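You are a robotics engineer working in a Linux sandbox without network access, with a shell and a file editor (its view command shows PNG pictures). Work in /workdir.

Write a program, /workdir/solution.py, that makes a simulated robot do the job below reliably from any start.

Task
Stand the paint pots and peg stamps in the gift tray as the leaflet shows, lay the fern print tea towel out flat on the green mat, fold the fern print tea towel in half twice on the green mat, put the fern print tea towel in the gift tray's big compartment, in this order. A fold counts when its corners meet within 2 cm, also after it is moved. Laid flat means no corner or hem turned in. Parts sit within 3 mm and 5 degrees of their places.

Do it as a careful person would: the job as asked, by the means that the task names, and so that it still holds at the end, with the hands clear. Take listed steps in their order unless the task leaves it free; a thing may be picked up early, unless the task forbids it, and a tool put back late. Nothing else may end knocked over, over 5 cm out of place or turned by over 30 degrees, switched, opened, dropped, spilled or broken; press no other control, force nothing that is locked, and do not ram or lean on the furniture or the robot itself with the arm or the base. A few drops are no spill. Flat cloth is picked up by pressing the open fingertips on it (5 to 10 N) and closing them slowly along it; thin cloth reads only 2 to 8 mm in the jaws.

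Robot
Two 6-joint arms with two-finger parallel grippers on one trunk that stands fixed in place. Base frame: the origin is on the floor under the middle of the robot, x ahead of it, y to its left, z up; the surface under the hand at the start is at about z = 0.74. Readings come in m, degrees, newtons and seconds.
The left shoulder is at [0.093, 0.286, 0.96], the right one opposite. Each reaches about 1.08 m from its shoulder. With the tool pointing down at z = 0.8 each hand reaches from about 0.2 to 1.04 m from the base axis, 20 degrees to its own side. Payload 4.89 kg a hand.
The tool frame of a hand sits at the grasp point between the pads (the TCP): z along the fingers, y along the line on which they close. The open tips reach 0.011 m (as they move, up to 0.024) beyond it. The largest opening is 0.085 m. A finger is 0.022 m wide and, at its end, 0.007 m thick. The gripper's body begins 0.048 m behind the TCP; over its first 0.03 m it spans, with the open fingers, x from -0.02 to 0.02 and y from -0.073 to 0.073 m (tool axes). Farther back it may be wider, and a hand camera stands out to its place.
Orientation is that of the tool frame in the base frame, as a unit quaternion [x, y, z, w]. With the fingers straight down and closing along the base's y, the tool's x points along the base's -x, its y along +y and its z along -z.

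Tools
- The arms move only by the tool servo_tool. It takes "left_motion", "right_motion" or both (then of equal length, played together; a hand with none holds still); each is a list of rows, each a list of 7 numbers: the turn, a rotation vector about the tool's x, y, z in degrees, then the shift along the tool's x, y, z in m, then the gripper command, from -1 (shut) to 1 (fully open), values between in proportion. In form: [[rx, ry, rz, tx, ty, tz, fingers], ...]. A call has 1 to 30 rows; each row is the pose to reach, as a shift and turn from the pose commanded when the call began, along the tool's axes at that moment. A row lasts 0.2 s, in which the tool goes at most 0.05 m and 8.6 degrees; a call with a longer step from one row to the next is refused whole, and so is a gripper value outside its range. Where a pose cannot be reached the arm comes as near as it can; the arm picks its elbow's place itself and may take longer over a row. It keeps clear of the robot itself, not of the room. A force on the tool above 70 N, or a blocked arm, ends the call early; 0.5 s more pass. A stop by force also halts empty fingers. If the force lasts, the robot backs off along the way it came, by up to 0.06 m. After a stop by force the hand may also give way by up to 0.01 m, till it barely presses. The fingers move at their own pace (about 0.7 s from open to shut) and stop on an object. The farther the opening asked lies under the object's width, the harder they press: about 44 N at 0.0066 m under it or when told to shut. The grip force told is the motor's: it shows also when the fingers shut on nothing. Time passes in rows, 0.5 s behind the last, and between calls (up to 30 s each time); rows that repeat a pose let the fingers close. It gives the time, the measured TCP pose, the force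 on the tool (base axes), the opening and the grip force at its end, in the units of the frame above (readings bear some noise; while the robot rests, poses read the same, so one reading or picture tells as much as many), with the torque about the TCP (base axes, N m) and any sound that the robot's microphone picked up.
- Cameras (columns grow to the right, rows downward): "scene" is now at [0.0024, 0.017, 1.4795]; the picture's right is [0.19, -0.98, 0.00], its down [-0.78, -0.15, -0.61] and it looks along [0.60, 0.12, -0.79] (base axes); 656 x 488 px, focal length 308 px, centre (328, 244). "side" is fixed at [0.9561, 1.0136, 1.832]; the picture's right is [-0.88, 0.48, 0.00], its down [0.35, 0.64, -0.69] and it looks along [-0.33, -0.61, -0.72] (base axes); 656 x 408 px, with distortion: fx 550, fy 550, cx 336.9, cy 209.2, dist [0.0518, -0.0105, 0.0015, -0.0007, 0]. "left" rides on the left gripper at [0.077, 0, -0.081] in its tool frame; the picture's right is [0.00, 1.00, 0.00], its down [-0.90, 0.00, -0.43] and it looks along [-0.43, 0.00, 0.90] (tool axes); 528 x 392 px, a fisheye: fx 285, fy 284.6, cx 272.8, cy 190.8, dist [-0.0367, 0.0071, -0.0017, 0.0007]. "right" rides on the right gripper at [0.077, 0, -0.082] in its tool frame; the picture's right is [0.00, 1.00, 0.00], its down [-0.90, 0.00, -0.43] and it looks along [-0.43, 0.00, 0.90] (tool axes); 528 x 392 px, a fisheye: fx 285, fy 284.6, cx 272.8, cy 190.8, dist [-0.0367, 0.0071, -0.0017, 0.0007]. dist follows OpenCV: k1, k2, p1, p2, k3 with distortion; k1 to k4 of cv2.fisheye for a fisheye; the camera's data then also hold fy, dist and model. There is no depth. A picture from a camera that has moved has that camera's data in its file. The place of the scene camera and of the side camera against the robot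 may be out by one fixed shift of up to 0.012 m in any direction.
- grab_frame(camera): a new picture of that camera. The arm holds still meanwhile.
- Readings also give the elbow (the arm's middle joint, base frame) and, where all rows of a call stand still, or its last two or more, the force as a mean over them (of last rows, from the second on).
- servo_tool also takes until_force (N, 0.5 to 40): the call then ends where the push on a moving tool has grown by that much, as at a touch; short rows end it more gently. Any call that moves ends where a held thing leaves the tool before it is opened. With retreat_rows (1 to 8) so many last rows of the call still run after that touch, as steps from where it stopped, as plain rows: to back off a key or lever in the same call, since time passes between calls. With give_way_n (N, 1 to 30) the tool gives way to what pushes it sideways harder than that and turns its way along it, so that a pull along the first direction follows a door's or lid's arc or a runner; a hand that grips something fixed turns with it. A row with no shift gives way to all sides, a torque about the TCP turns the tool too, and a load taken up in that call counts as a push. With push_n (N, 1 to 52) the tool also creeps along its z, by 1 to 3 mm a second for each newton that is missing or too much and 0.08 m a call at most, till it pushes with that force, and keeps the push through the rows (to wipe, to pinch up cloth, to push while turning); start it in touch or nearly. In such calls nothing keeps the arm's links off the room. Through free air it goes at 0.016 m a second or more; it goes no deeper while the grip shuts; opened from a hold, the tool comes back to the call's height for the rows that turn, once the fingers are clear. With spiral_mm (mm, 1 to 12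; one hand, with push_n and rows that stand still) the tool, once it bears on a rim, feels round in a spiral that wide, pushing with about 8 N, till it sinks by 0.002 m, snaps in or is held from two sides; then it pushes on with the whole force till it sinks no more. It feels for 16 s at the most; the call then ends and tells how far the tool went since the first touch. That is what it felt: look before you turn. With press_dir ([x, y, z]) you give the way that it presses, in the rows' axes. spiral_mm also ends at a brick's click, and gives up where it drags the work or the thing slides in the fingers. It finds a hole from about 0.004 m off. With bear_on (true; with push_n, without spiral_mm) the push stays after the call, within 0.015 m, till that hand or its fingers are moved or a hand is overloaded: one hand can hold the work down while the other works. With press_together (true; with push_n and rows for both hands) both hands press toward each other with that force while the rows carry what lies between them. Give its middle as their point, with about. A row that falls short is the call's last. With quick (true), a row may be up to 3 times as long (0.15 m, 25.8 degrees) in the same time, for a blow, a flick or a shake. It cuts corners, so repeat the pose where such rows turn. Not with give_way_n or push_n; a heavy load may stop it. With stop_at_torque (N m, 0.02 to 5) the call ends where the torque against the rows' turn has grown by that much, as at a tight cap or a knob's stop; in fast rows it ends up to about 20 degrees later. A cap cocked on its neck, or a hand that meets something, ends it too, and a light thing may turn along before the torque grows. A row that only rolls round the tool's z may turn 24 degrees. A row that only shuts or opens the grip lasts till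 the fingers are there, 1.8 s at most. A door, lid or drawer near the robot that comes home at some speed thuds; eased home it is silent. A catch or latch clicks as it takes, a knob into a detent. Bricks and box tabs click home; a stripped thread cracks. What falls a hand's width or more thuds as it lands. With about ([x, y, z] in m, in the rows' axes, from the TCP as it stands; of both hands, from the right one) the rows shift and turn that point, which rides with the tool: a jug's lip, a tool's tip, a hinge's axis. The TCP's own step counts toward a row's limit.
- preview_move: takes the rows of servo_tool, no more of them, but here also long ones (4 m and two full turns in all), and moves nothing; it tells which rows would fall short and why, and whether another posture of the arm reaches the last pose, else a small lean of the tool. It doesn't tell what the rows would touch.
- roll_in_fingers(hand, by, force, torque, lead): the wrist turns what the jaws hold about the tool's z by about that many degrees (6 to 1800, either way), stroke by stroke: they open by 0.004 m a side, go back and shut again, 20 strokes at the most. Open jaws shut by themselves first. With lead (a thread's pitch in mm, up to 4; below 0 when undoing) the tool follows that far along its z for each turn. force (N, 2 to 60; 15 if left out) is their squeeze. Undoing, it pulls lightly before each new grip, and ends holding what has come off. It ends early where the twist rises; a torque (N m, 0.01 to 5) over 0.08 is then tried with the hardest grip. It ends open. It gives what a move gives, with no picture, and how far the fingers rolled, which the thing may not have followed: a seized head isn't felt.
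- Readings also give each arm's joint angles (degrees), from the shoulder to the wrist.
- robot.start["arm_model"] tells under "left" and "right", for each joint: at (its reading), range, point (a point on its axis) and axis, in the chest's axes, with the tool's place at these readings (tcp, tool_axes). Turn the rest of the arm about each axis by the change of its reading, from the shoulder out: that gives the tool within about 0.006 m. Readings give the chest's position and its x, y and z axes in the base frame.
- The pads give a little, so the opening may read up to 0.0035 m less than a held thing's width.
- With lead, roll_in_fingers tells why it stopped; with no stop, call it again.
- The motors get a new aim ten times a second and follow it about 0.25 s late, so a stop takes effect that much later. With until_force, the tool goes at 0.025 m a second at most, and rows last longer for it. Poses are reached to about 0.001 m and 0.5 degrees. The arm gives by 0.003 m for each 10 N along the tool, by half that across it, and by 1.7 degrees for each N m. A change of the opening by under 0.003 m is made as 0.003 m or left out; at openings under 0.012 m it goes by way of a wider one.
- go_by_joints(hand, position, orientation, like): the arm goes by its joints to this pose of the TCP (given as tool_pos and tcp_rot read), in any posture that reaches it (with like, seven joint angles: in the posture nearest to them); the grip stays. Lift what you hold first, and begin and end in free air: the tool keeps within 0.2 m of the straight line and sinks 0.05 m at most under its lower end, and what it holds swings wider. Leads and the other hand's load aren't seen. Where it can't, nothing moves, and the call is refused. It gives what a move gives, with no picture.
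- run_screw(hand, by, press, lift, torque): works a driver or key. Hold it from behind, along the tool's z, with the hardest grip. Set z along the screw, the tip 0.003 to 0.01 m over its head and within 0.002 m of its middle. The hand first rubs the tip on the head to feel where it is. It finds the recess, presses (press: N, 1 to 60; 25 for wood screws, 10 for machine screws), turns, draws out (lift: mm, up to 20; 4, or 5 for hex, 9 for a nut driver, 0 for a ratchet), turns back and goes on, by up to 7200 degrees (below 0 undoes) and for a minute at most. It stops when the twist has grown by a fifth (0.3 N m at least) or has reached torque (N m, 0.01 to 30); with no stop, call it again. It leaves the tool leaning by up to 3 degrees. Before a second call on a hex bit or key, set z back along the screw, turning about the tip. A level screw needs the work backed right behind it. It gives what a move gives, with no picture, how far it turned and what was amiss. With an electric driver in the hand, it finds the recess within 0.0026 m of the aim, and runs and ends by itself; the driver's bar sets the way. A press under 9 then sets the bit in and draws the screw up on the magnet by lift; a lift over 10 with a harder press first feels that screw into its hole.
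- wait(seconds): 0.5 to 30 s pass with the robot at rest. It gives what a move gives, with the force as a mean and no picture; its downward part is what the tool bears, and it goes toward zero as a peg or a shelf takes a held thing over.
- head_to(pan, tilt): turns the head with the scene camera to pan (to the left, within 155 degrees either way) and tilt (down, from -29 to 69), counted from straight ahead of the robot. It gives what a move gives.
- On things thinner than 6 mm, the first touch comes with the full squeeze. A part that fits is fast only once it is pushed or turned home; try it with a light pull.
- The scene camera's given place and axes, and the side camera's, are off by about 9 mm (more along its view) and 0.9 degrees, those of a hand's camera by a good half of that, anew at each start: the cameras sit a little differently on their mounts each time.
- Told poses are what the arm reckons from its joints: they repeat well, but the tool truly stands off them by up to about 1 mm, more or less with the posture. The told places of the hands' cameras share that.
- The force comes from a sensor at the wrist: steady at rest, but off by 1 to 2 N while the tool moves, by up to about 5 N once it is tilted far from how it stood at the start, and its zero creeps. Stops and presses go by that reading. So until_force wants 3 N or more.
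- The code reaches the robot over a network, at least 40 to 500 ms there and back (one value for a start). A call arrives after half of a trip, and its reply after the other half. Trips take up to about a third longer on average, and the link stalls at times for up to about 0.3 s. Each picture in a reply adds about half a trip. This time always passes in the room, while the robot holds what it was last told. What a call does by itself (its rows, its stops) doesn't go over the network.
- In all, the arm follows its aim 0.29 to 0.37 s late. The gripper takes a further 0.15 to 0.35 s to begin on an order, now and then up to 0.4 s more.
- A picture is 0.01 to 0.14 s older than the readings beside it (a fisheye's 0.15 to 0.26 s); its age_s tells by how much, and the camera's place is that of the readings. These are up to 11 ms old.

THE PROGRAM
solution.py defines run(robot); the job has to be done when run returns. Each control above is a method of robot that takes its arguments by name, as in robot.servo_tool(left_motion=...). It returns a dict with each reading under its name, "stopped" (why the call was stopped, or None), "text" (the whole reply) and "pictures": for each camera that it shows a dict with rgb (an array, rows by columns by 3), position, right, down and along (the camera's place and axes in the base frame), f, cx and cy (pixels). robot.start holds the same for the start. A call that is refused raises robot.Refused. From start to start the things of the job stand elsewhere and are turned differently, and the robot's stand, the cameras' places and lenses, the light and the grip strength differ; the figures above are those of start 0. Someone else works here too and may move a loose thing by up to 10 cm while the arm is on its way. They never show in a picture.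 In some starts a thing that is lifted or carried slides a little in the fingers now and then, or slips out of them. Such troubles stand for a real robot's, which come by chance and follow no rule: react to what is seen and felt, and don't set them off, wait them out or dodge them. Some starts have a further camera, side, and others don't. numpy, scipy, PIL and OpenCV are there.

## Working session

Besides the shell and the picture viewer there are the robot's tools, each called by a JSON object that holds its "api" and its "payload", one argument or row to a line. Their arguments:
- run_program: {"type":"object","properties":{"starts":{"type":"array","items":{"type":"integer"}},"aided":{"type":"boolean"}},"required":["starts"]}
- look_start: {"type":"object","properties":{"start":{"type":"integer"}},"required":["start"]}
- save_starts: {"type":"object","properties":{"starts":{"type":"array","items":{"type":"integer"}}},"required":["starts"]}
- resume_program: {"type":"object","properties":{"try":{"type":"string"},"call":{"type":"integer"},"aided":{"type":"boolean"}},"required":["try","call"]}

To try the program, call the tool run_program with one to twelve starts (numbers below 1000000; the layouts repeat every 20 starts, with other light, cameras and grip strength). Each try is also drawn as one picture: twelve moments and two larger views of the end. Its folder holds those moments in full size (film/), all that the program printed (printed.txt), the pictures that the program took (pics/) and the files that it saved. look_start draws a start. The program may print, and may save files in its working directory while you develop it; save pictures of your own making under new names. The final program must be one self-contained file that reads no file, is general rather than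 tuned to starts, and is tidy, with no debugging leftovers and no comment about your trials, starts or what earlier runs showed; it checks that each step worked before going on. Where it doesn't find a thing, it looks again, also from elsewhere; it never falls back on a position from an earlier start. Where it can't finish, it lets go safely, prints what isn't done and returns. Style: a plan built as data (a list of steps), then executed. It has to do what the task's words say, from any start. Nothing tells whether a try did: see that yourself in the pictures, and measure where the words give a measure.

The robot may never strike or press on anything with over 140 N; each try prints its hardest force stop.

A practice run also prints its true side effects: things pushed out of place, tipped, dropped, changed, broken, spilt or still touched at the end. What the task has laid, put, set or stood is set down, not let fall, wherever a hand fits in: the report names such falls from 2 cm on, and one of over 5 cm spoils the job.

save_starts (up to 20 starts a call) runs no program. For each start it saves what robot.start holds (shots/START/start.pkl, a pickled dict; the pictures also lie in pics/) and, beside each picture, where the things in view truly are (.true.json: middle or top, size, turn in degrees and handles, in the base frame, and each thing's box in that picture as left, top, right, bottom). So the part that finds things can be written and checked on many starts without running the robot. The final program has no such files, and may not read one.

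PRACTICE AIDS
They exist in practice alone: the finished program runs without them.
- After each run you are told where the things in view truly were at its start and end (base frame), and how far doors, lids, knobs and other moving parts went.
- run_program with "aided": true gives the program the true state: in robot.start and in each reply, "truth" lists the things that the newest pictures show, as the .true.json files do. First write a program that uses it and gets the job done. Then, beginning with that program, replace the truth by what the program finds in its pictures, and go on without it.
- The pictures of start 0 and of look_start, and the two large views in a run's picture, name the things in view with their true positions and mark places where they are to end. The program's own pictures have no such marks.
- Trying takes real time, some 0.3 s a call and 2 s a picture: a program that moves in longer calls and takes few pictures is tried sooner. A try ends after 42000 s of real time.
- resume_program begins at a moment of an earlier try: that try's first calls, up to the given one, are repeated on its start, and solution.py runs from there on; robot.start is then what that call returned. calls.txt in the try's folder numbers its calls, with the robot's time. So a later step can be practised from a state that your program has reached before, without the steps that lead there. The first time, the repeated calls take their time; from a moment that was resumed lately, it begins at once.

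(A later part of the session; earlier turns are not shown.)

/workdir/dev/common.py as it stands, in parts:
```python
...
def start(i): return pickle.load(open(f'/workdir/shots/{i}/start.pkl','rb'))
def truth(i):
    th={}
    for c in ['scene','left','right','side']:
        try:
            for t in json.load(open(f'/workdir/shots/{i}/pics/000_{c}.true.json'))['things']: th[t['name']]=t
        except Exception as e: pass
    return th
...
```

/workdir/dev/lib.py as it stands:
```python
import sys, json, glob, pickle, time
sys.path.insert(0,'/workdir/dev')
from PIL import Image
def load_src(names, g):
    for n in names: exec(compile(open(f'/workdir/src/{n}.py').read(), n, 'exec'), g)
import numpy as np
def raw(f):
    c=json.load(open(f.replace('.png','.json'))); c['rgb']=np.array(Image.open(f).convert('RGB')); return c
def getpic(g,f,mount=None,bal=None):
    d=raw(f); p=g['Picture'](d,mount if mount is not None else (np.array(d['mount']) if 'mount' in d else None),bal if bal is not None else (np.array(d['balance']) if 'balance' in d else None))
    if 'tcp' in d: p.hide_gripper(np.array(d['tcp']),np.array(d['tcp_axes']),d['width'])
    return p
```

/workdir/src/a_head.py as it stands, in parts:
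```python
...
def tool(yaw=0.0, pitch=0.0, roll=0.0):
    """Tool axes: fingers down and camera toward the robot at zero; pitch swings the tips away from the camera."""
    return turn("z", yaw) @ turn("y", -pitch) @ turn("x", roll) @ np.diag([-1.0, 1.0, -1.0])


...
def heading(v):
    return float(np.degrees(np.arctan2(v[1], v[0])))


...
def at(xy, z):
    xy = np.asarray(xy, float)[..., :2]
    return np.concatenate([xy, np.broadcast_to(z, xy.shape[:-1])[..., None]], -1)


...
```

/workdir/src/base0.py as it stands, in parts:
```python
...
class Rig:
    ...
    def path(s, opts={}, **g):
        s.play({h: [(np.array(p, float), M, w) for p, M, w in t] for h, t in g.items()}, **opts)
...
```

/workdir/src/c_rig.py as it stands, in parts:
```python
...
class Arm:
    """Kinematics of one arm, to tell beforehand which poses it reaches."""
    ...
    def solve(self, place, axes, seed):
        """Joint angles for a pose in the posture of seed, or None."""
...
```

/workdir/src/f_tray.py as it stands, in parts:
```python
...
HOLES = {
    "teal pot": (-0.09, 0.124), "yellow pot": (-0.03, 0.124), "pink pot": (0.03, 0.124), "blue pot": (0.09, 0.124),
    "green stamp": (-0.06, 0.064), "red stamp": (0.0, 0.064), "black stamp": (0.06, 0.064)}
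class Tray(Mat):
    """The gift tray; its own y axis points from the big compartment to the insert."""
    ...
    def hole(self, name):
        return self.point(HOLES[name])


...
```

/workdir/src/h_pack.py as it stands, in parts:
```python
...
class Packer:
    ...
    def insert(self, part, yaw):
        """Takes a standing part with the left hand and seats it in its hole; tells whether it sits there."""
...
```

```bash
cd /workdir; for s in 9 10; do echo == $s; grep -v ' pic ' runs/016_start$s/log.txt | grep -A4 'sight_hole ->' | grep -v 'is_seated (\|^--\|insert\|survey' | cut -c1-250 | head -34; done; python - <<'E'
import sys; sys.path.insert(0,'/workdir/dev')
from lib import *
from common import start,truth
load_src(['a_head','b_camera','c_rig','d_mat','e_parts','f_tray'],globals())
S=start(0); arm=Arm(S['arm_model']['left'],S['chest position'])
room=lambda p,a: arm.room(arm.solve(np.array(p,float),a,arm.zero))
for s in range(20):
    T=truth(s); c=np.array(T['gift tray']['centre'][:2]); tr=Tray(c,heading(c-np.array(T["gift tray's big compartment"]['top'][:2]))-90)
    print(s,[round(min(room(at(tr.hole(n),z),tool(0,p)) for n in HOLES for z in (0.79,0.87))) for p in (0,20)],end='; ')
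E
```

```text
== 9
[  62.9 c35]    sight_hole -> [907.4 338. ]
[  66.9 c37]    stop: stopped in row 8 (left hand): touch  ([0.9073, 0.338, 0.8061], [0.3, -0.3, -0.4], 0.0357)
[  85.0 c38]    stop: None [] ([0.907, 0.3375, 0.7906], [-5.9, 0.3, 8.2], 0.0357)
[  89.1 c42]    is_seated -> True
[ 127.1 c60]    sight_hole -> [847.6 327.3]
[ 131.1 c62]    stop: stopped in row 7 (left hand): touch  ([0.8481, 0.3266, 0.8069], [-1.1, -0.7, 1.1], 0.0357)
[ 133.9 c63]    stop: stopped in row 3 (left hand): it sank and bears again, or is held from two sides  ([0.8477, 0.3265, 0.7926], [-0.1, -0.4, 1.3], 0.0357)
[ 137.6 c67]    is_seated -> True
[ 194.8 c95]    sight_hole -> [788.6 315.3]
[ 199.7 c97]    stop: stopped in row 12 (left hand): touch  ([0.7889, 0.3151, 0.7966], [-0.2, 0.0, 1.2], 0.0357)
[ 203.2 c101]    is_seated -> True
[ 240.1 c119]    sight_hole -> [729.9 303.5]
[ 244.3 c121]    stop: stopped in row 8 (left hand): touch  ([0.7303, 0.3033, 0.8059], [0.1, -0.6, -0.6], 0.0357)
[ 257.2 c122]    stop: None [] ([0.7265, 0.312, 0.7923], [-8.3, -3.9, 8.1], 0.0357)
[ 261.4 c126]    is_seated -> False
[ 285.2 c142]    sight_hole -> [726.2 312.7]
[ 290.4 c144]    stop: stopped in row 13 (left hand): touch  ([0.7258, 0.3126, 0.792], [0.3, -0.2, 1.3], 0.0357)
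[ 294.1 c148]    is_seated -> True
[ 332.9 c166]    sight_hole -> [864.5 396.7]
[ 338.3 c168]    stop: stopped in row 13 (left hand): touch  ([0.8645, 0.3963, 0.7923], [-0.1, -0.3, 1.5], 0.0295)
[ 342.2 c172]    is_seated -> True
[ 385.0 c192]    sight_hole -> [805.7 386.6]
[ 390.2 c194]    stop: stopped in row 13 (left hand): touch  ([0.805, 0.3866, 0.7919], [0.3, -0.8, 0.4], 0.0301)
[ 394.2 c198]    is_seated -> True
[ 431.1 c216]    sight_hole -> [746.3 377. ]
[ 435.2 c218]    stop: stopped in row 8 (left hand): touch  ([0.7468, 0.3767, 0.8058], [0.3, -1.1, 0.1], 0.0295)
[ 444.5 c219]    stop: stopped in row 3 (left hand): it sank and bears again, or is held from two sides  ([0.7443, 0.3801, 0.7918], [0.0, -0.8, 0.7], 0.0295)
[ 448.4 c223]    is_seated -> False
[ 472.3 c237]    sight_hole -> [744.8 380.8]
[ 476.5 c239]    stop: stopped in row 8 (left hand): touch  ([0.7449, 0.3812, 0.8059], [0.0, -0.6, 0.7], 0.0301)
[ 479.9 c240]    stop: stopped in row 3 (left hand): it sank and bears again, or is held from two sides  ([0.7448, 0.3808, 0.7915], [0.2, -1.1, 1.5], 0.0301)
[ 483.7 c244]    is_seated -> True
== 10
[  70.9 c35]    sight_hole -> [595.1 445.6]
[  76.6 c37]    stop: stopped in row 13 (left hand): touch  ([0.5952, 0.4454, 0.7926], [-0.1, 0.1, 0.9], 0.0356)
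[  81.1 c41]    is_seated -> True
[ 146.4 c69]    sight_hole -> [610.4 503.4]
[ 152.2 c71]    stop: stopped in row 13 (left hand): touch  ([0.6104, 0.503, 0.7925], [-0.6, -0.5, 1.0], 0.0359)
[ 156.5 c75]    is_seated -> True
[ 240.2 c111]    sight_hole -> [625.7 561.7]
[ 246.0 c113]    stop: stopped in row 13 (left hand): touch  ([0.6254, 0.5612, 0.7918], [0.2, -0.1, 0.5], 0.0359)
[ 250.2 c117]    is_seated -> True
[ 302.3 c137]    sight_hole -> [641.4 619.7]
[ 306.9 c139]    stop: stopped in row 8 (left hand): touch  ([0.6415, 0.6202, 0.8061], [-0.1, 0.0, -0.7], 0.0356)
[ 320.5 c140]    stop: None [] ([0.6363, 0.611, 0.792], [8.3, 0.8, 6.7], 0.0356)
[ 325.5 c144]    is_seated -> False
[ 361.2 c161]    sight_hole -> [636.  611.3]
[ 367.0 c163]    stop: stopped in row 13 (left hand): touch  ([0.6363, 0.6114, 0.7924], [0.1, -0.3, 0.8], 0.0356)
[ 371.4 c167]    is_seated -> True
[ 416.0 c185]    sight_hole -> [658.7 451.6]
[ 421.8 c187]    stop: stopped in row 13 (left hand): touch  ([0.6588, 0.451, 0.7915], [-0.1, -0.1, 1.1], 0.0296)
[ 426.1 c191]    is_seated -> True
[ 473.4 c209]    sight_hole -> [673.  509.7]
[ 479.2 c211]    stop: stopped in row 13 (left hand): touch  ([0.6728, 0.5096, 0.7918], [0.0, -0.2, 0.6], 0.0299)
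[ 483.8 c215]    is_seated -> False
[ 537.4 c236]    sight_hole -> [687.1 568.1]
[ 543.3 c238]    stop: stopped in row 13 (left hand): touch  ([0.6869, 0.5684, 0.7905], [0.3, -0.1, 1.4], 0.0299)
[ 547.5 c242]    is_seated -> True
0 [59, 45]; 1 [41, 61]; 2 [46, 33]; 3 [63, 48]; 4 [56, 43]; 5 [46, 62]; 6 [-6, 41]; 7 [47, 34]; 8 [68, 53]; 9 [33, 58]; 10 [47, 33]; 11 [42, 61]; 12 [47, 62]; 13 [35, 22]; 14 [58, 44]; 15 [25, 11]; 16 [46, 33]; 17 [57, 43]; 18 [51, 62]; 19 [46, 33]; 
```

```bash
cd /workdir && ls && wc -l src/*.py exp/*.py && cat build.sh && cat src/a_head.py src/b_camera.py
```

```text
__pycache__
build.sh
dev
exp
pics
runs
shots
solution.py
src
start0
   81 src/a_head.py
   72 src/b_camera.py
   85 src/base0.py
  146 src/c_rig.py
  151 src/d_mat.py
  211 src/e_parts.py
   88 src/f_tray.py
   86 src/g_bench.py
  330 src/h_pack.py
   56 src/z_dev.py
    5 exp/dbg.py
   15 exp/e1.py
   25 exp/e2.py
   19 exp/e3.py
    8 exp/e4.py
   24 exp/e5.py
    9 exp/parts1.py
   44 exp/survey.py
 1455 total
#!/bin/bash
# usage: build.sh exp/file.py  (dev build)
cd /workdir; cat src/[a-x]_*.py src/z_dev.py $1 > solution.py; python -m py_compile solution.py && wc -l solution.py
"""Packs the gift set: stands the pots and stamps in the tray, then spreads, folds and adds the towel.

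Lengths are in metres and angles in degrees, in the robot's base frame.
"""
import functools

import cv2
import numpy as np
from scipy import ndimage
from scipy.optimize import least_squares
from scipy.sparse import coo_matrix, csgraph
from scipy.spatial.transform import Rotation

HANDS = ("left", "right")
UP = np.array([0.0, 0.0, 1.0])
TABLE = 0.74  # height of the table top
WIDE = 0.085  # the largest opening


class Trouble(Exception):
    """A step didn't work out."""


# ---------------------------------------------------------------- geometry

def turn(axis, degrees):
    return Rotation.from_euler(axis, degrees, degrees=True).as_matrix()


def tool(yaw=0.0, pitch=0.0, roll=0.0):
    """Tool axes: fingers down and camera toward the robot at zero; pitch swings the tips away from the camera."""
    return turn("z", yaw) @ turn("y", -pitch) @ turn("x", roll) @ np.diag([-1.0, 1.0, -1.0])


def yaw_of(axes):
    return float(np.degrees(np.arctan2(-axes[0, 1], axes[1, 1])))


def between(first, last, share):
    """Tool axes part of the way from first to last, turning by way of zero yaw, where the wrist has room."""
    yaws = yaw_of(first), yaw_of(last)
    lean, last_lean = turn("z", -yaws[0]) @ first, turn("z", -yaws[1]) @ last
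    change = Rotation.from_matrix(lean.T @ last_lean).as_rotvec()
    return turn("z", yaws[0] + share * (yaws[1] - yaws[0])) @ lean @ Rotation.from_rotvec(share * change).as_matrix()


def unit(v):
    v = np.asarray(v, float)
    return v / max(np.linalg.norm(v), 1e-12)


def heading(v):
    return float(np.degrees(np.arctan2(v[1], v[0])))


def direction(degrees):
    return np.array([np.cos(np.radians(degrees)), np.sin(np.radians(degrees))])


def left_of(v):
    return np.array([-v[1], v[0]])


def wrap(degrees, period=360.0):
    return (degrees + period / 2) % period - period / 2


def at(xy, z):
    xy = np.asarray(xy, float)[..., :2]
    return np.concatenate([xy, np.broadcast_to(z, xy.shape[:-1])[..., None]], -1)


def distance(a, b):
    return float(np.linalg.norm(np.asarray(a) - np.asarray(b)))


def tip_reach(width):
    """How far the fingertips stand beyond the TCP at an opening."""
    return float(np.interp(width, [0.02, 0.03, 0.04, 0.06, WIDE], [0.0235, 0.023, 0.0218, 0.018, 0.0101]))


# ---------------------------------------------------------------- pictures

class Picture:
    """A picture with its camera model; mount corrects the told place (shift, turn; camera axes)."""

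    def __init__(self, data, mount=None, balance=None):
        self.rgb = np.ascontiguousarray(data["rgb"][..., :3], np.uint8)
        self.told = np.array(data["position"], float), np.array([data["right"], data["down"], data["along"]], float).T
        self.focal = np.array([data["f"], data.get("fy", data["f"])], float)
        self.centre = np.array([data["cx"], data["cy"]], float)
        self.fisheye = np.array(data["dist"], float) if data.get("model") == "fisheye" else None
        self.clear = np.ones(self.rgb.shape[:2], bool)
        self.balance = np.ones(3) if balance is None else balance
        self.remount(np.zeros(6) if mount is None else mount)

    def hide_gripper(self, tcp, axes, width):
        """Marks the pixels that the camera's own gripper covers."""
        gap, tip = width / 2, tip_reach(width)
        blocks = [[(0.02, y, z) for y in (-0.014, 0.014) for z in (-0.048, -0.075)]]
        for side in (-1, 1):
            pad = [(x, side * y, z) for x in (-0.012, 0.012) for y, z in
                   ((gap - 0.001, tip + 0.001), (gap + 0.009, tip + 0.001), (gap - 0.001, tip - 0.04), (gap + 0.017, tip - 0.04))]
            link = [(x, side * y, z) for x in (-0.018, 0.018) for y, z in
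                    ((gap + 0.002, tip - 0.04), (gap + 0.028, tip - 0.04), (0.008, -0.075), (0.07, -0.075))]
            blocks += [pad, link]
        hidden = np.zeros(self.clear.shape, np.uint8)
        for block in blocks:
            cv2.fillConvexPoly(hidden, cv2.convexHull(self.project(tcp + np.array(block) @ axes.T).astype(np.int32)), 1)
        rows, columns = np.indices(hidden.shape)
        self.clear = (cv2.dilate(hidden, np.ones((5, 5))) == 0) & (np.hypot(columns - self.centre[0], rows - self.centre[1]) < 295)

    def remount(self, mount):
        place, axes = self.told
        self.place = place + axes @ mount[:3]
        self.axes = axes @ Rotation.from_rotvec(mount[3:]).as_matrix()

    def bend(self, angle):
        k, square = self.fisheye, angle * angle
        return 1 + square * (k[0] + square * (k[1] + square * (k[2] + square * k[3])))

    def project(self, points):
        local = (np.asarray(points, float) - self.place) @ self.axes
        if self.fisheye is None:
            scale = 1 / np.maximum(local[..., 2], 1e-6)
        else:
            radius = np.maximum(np.hypot(local[..., 0], local[..., 1]), 1e-9)
            angle = np.minimum(np.arctan2(radius, local[..., 2]), 1.5)
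            scale = angle * self.bend(angle) / radius
        return local[..., :2] * scale[..., None] * self.focal + self.centre

    def rays(self, pixels):
        flat = (np.asarray(pixels, float) - self.centre) / self.focal
        depth = np.ones(flat.shape[:-1])
        if self.fisheye is not None:
            angle = radius = np.maximum(np.linalg.norm(flat, axis=-1), 1e-9)
            for _ in range(6):
                angle = radius / self.bend(angle)
            flat, depth = flat * (np.sin(angle) / radius)[..., None], np.cos(angle)
        return np.concatenate([flat, depth[..., None]], -1) @ self.axes.T

    def on_plane(self, pixels, z):
        """Where the pixels' rays meet the level plane at height z."""
        rays = self.rays(pixels)
        return self.place[:2] + rays[..., :2] * ((z - self.place[2]) / np.minimum(rays[..., 2], -1e-3))[..., None]

    def sample(self, image, pixels):
        pixels = np.asarray(pixels, np.float32)
        grid = pixels.reshape(-1, pixels.shape[-2], 2)
        values = cv2.remap(image, grid[..., 0], grid[..., 1], cv2.INTER_LINEAR, borderValue=0)
        return values.reshape(pixels.shape[:-1] + image.shape[2:])
```

```bash
cd /workdir && cat src/c_rig.py src/d_mat.py
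```

```text
# ---------------------------------------------------------------- the robot

class Arm:
    """Kinematics of one arm, to tell beforehand which poses it reaches."""

    def __init__(self, model, chest):
        self.chest = np.array(chest, float)
        self.moving = [i for i, axis in enumerate(model["axis"]) if np.any(axis)]
        self.zero = np.array(model["at"], float)[self.moving]
        self.limits = np.array(model["range"], float)[self.moving]
        self.points = np.array(model["point"], float)[self.moving]
        self.axes = np.array([unit(model["axis"][i]) for i in self.moving])
        self.tcp = np.array(model["tcp"], float)
        self.tool_axes = Rotation.from_matrix(np.array(model["tool_axes"], float).T).as_matrix()

    def forward(self, angles):
        turns = Rotation.from_rotvec(self.axes * (angles - self.zero)[:, None], degrees=True).as_matrix()
        axes, shift, joints, lines = np.eye(3), self.chest, [], []
        for point, axis, step in zip(self.points, self.axes, turns):
            joints.append(axes @ point + shift)
            lines.append(axes @ axis)
            axes = axes @ step
            shift = joints[-1] - axes @ point
        return axes @ self.tcp + shift, axes @ self.tool_axes, np.array(joints), np.array(lines)

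    def solve(self, place, axes, seed):
        """Joint angles for a pose in the posture of seed, or None."""
        angles = np.array(seed, float)
        for _ in range(60):
            tcp, tool_axes, joints, lines = self.forward(angles)
            error = np.r_[place - tcp, 0.3 * Rotation.from_matrix(axes @ tool_axes.T).as_rotvec()]
            if np.linalg.norm(error) < 3e-4:
                return angles
            jacobian = np.r_[np.cross(lines, tcp - joints).T, 0.3 * lines.T]
            step = np.degrees(np.linalg.solve(jacobian.T @ jacobian + 1e-4 * np.eye(6), jacobian.T @ error))
            angles += step * min(1.0, 20 / np.abs(step).max())
        return None

    def room(self, angles):
        """Degrees left before a joint's end, a stretched elbow or a straight wrist."""
        if angles is None:
            return -90.0
        ends = np.minimum(angles - self.limits[:, 0], self.limits[:, 1] - angles).min()
        return float(min(ends, angles[2] - 12, angles[4] - 15, 165 - angles[4]))


class Rig:
    """Moves the hands to poses in the base frame and takes pictures."""

    def __init__(self, robot):
        self.robot = robot
        self.reading = robot.start
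        self.arms = {h: Arm(robot.start["arm_model"][h], robot.start["chest position"]) for h in HANDS}
        self.aim = {h: self.pose(h) for h in HANDS}
        self.opening = {h: WIDE for h in HANDS}
        self.mount = {h: np.zeros(6) for h in HANDS}
        self.balance = {h: np.ones(3) for h in HANDS}

    def pose(self, hand):
        return (np.array(self.reading[hand + "_tool_pos"], float),
                Rotation.from_quat(self.reading[hand + "_tcp_rot"]).as_matrix())

    def width(self, hand):
        return self.reading[hand + "_grip_width"]

    def force(self, hand):
        return np.array(self.reading[hand + "_wrist_force"], float)

    def joints(self, hand):
        return np.array(self.reading[hand + "_joint angles"], float)[self.arms[hand].moving]

    def room(self, hand, place, axes):
        arm = self.arms[hand]
        return arm.room(arm.solve(np.asarray(place, float), axes, arm.zero))

    def picture(self, hand):
        picture = Picture(self.robot.grab_frame(camera=hand)["pictures"][hand], self.mount[hand], self.balance[hand])
        picture.hide_gripper(*self.pose(hand), self.width(hand))
        return picture

    def play(self, tracks, **options):
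        """Sends each hand through its list of (place, axes, opening); gives why it stopped, or None."""
        length = max(len(track) for track in tracks.values())
        tracks = {h: track + track[-1:] * (length - len(track)) for h, track in tracks.items()}
        for first in range(0, length, 30):
            motions = {}
            for hand, track in tracks.items():
                origin, frame = self.aim[hand]
                motions[hand + "_motion"] = [
                    np.r_[Rotation.from_matrix(frame.T @ axes).as_rotvec(degrees=True), frame.T @ (place - origin),
                          np.clip(2 * opening / WIDE - 1, -1, 1)].tolist()
                    for place, axes, opening in track[first:first + 30]]
            self.reading = self.robot.servo_tool(**motions, **options)
            stopped = self.reading["stopped"]
            for hand, track in tracks.items():
                place, axes, self.opening[hand] = track[first:first + 30][-1]
                if not stopped and "push_n" not in options and distance(self.pose(hand)[0], place) > 0.012:
                    stopped = "fell short"
            for hand, track in tracks.items():
                self.follow(hand, *track[first:first + 30][-1][:2], bool(stopped or "push_n" in options))
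            if stopped:
                return stopped
        return None

    def follow(self, hand, place, axes, cut_short):
        """Keeps the record of the commanded pose, from which rows count, in line with the readings."""
        now, now_axes = self.pose(hand)
        twist = Rotation.from_matrix(axes.T @ now_axes).as_rotvec()
        twist_share = 1.0 if np.linalg.norm(twist) > np.radians(1.2) else 0.0 if cut_short else 0.25
        share = 1.0 if cut_short or distance(now, place) > 0.002 else 0.25
        self.aim[hand] = (place + share * (now - place), axes @ Rotation.from_rotvec(twist_share * twist).as_matrix())

    def track(self, hand, poses, step=0.045, rows=1):
        """Rows along straight legs through (place, axes, opening) poses; None keeps a value."""
        (place, axes), opening, track = self.aim[hand], self.opening[hand], []
        for pose in poses:
            pose = tuple(pose) + (None,) * (3 - len(pose))
            goal = place if pose[0] is None else np.asarray(pose[0], float)
            goal_axes = axes if pose[1] is None else pose[1]
            opening = opening if pose[2] is None else pose[2]
            angle = 10 * Rotation.from_matrix(axes.T @ between(axes, goal_axes, 0.1)).magnitude()
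            count = int(max(rows, np.ceil(distance(goal, place) / step), np.ceil(angle / 0.135)))
            track += [(place + (goal - place) * k / count, between(axes, goal_axes, k / count), opening)
                      for k in range(1, count + 1)]
            place, axes = goal, goal_axes
        return track

    def go(self, hand, *poses, step=0.045, rest=0, **options):
        """Moves one hand through the poses and rests for some rows."""
        track = self.track(hand, poses, step)
        return self.play({hand: track + track[-1:] * rest}, **options)

    def grip(self, hand, opening):
        return self.go(hand, (None, None, opening))

    def rise(self, hand, z, **options):
        place = self.aim[hand][0]
        return self.go(hand, (at(place, z),), **options) if place[2] < z - 0.001 else None

    def move(self, step=0.045, rest=0, options=None, **goals):
        """Moves the hands together, each to a (place, axes, opening), and rests for some rows."""
        rows = max(len(self.track(h, [goal], step)) for h, goal in goals.items())
        tracks = {h: self.track(h, [goal], step, rows) for h, goal in goals.items()}
        return self.play({h: t + t[-1:] * rest for h, t in tracks.items()}, **(options or {}))


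# ---------------------------------------------------------------- the mat, and the hand cameras' true mounts

MAT_TINT = np.array([0.66, 1.0, 0.79])  # red, green and blue of the mat in white light


@functools.lru_cache(maxsize=8)
def blurred(picture, sigma):
    return cv2.GaussianBlur(picture.rgb.astype(np.float32), (0, 0), sigma)


def smooth(picture, sigma=0.8):
    return blurred(picture, sigma) * picture.balance.astype(np.float32)


def is_mat(colour):
    red, green, blue = np.moveaxis(colour, -1, 0)
    return (green > 25) & (red < 0.86 * green) & (red > 0.42 * green) & (blue < 0.97 * green) & (blue > 0.62 * green)


def is_wood(colour):
    red, green, blue = np.moveaxis(colour, -1, 0)
    return (green > 50) & (red > 1.03 * green) & (red < 1.35 * green) & (blue < 0.88 * green) & (blue > 0.55 * green)


class Chart:
    """A square grid on the table, on which pictures are seen from above."""

    def __init__(self, centre, half, cell):
        self.cell = cell
        self.origin = np.asarray(centre, float)[:2] - half
        columns, rows = np.ceil(2 * np.broadcast_to(half, 2) / cell).astype(int)
        self.points = self.point(np.stack(np.meshgrid(np.arange(columns), np.arange(rows)), -1))

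    def point(self, cells):
        return self.origin + np.asarray(cells) * self.cell

    def index(self, points):
        return (np.asarray(points)[..., :2] - self.origin) / self.cell

    def view(self, picture, image, z):
        return picture.sample(image, picture.project(at(self.points, z)))

    def lookup(self, image, points):
        column, row = np.moveaxis(np.round(self.index(points)).astype(int), -1, 0)
        return image[np.clip(row, 0, image.shape[0] - 1), np.clip(column, 0, image.shape[1] - 1)]


def disc(radius):
    return cv2.getStructuringElement(cv2.MORPH_ELLIPSE, (2 * int(round(radius)) + 1,) * 2)


def opened(mask, radius):
    return cv2.morphologyEx(mask.astype(np.uint8), cv2.MORPH_OPEN, disc(radius)) > 0


def closed(mask, radius):
    return cv2.morphologyEx(mask.astype(np.uint8), cv2.MORPH_CLOSE, disc(radius)) > 0


def largest(mask):
    labels, count = ndimage.label(mask)
    return labels == 1 + np.argmax(np.bincount(labels.ravel())[1:]) if count else mask


def find_edges(picture, image, points, outward, reach):
    """Pixels of the steepest rise of image along outward, within reach pixels of the points; also the ways."""
    pixels = picture.project(points)
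    ways = picture.project(points + 0.001 * outward) - pixels
    ways /= np.maximum(np.linalg.norm(ways, axis=1, keepdims=True), 1e-9)
    steps = np.arange(-reach - 1, reach + 1.01, 0.5)
    profiles = picture.sample(image, pixels[:, None] + steps[:, None] * ways[:, None])
    slopes = profiles[:, 4:] - profiles[:, :-4]
    best, row = np.clip(slopes.argmax(1), 1, slopes.shape[1] - 2), np.arange(len(points))
    before, peak, after = slopes[row, best - 1], slopes[row, best], slopes[row, best + 1]
    shift = np.clip(0.5 * (before - after) / np.minimum(before - 2 * peak + after, -1e-6), -1, 1)
    return pixels + (steps[best + 2] + 0.5 * shift)[:, None] * ways, ways, peak


class Mat:
    """The green mat: its middle, turn, half sizes and height."""

    def __init__(self, centre, yaw, half, z):
        self.centre, self.yaw, self.half, self.z = np.array(centre, float), float(yaw), np.array(half, float), z

    def point(self, local):
        return self.centre + np.asarray(local, float) @ turn("z", self.yaw)[:2, :2].T

    def local(self, points):
        return (np.asarray(points, float)[..., :2] - self.centre) @ turn("z", self.yaw)[:2, :2]

    def border(self):
        """Points along the four sides, with each one's outward normal in the mat's own axes."""
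        normals = np.repeat([[1, 0], [-1, 0], [0, 1], [0, -1]], 50, axis=0)
        along = np.tile(np.linspace(-0.96, 0.96, 50), 4)[:, None] * np.abs(normals[:, ::-1])
        return self.point((normals + along) * self.half), normals


def sight_mat(pictures):
    """The mat, roughly, or None."""
    chart = Chart([0.7, 0.0], np.array([0.5, 0.7]), 0.004)
    green = np.any([is_mat(chart.view(p, smooth(p), TABLE)) for p in pictures], axis=0)
    green = largest(opened(closed(green, 1), 3))
    if green.sum() * chart.cell ** 2 < 0.05:
        return None
    centre, size, yaw = cv2.minAreaRect(chart.points[green].astype(np.float32))
    return Mat(centre, wrap(yaw, 90), np.roll(size, int(round(yaw / 90))) / 2, TABLE)


def white_balance(pictures, mat):
    grid = np.stack(np.meshgrid(*[np.linspace(-0.95, 0.95, 40)] * 2), -1) * mat.half
    colours = np.concatenate([p.sample(smooth(p), p.project(at(mat.point(grid), mat.z))).reshape(-1, 3) / p.balance
                              for p in pictures])
    colours = colours[is_mat(colours)]
    return MAT_TINT / np.median(colours / colours[:, 1:2], axis=0)


def calibrate(views, mat):
    """Fits the mat and both cameras' mounts to the mat's edges in views, a list of pictures for each hand."""
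    spread = np.tile([0.004] * 3 + [0.007] * 3, 2)
    state = np.r_[np.zeros(12), mat.centre, np.radians(mat.yaw), mat.half]
    height = mat.z

    def settle(values):
        for k, hand in enumerate(HANDS):
            for picture in views[hand]:
                picture.remount(values[6 * k:6 * k + 6])
        return Mat(values[12:14], np.degrees(values[14]), values[15:17], height)

    def misfit(values, found):
        model = settle(values)
        gaps = [((model.local(p.on_plane(pixels, model.z)) * normals).sum(1) - np.abs(normals) @ model.half) * weights
                for p, pixels, normals, weights in found]
        return np.concatenate(gaps + [values[:12] / spread * 0.5])

    images = {id(p): smooth(p) for hand in HANDS for p in views[hand]}
    for reach in (24, 8, 3):
        mat, found = settle(state), []
        points, normals = mat.border()
        outward = at(mat.point(normals) - mat.centre, 0.0)
        for p in views["left"] + views["right"]:
            image = images[id(p)]
            pixels, ways, rise = find_edges(p, np.ascontiguousarray(image[..., 0]), at(points, mat.z), outward, reach)
            good = (rise > 12) & is_mat(p.sample(image, pixels - 4 * ways)) & is_wood(p.sample(image, pixels + 4 * ways))
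            scale = np.linalg.norm(p.project(at(points, mat.z) + 0.001 * outward) - p.project(at(points, mat.z)), axis=1)
            found.append((p, pixels[good], normals[good], 1000 * scale[good]))
        fit = least_squares(misfit, state, args=(found,), loss="soft_l1", f_scale=0.1 * reach, x_scale=0.005)
        state = fit.x
    mat = settle(state)
    return mat, {hand: state[6 * k:6 * k + 6] for k, hand in enumerate(HANDS)}, float(np.median(np.abs(fit.fun)))
```

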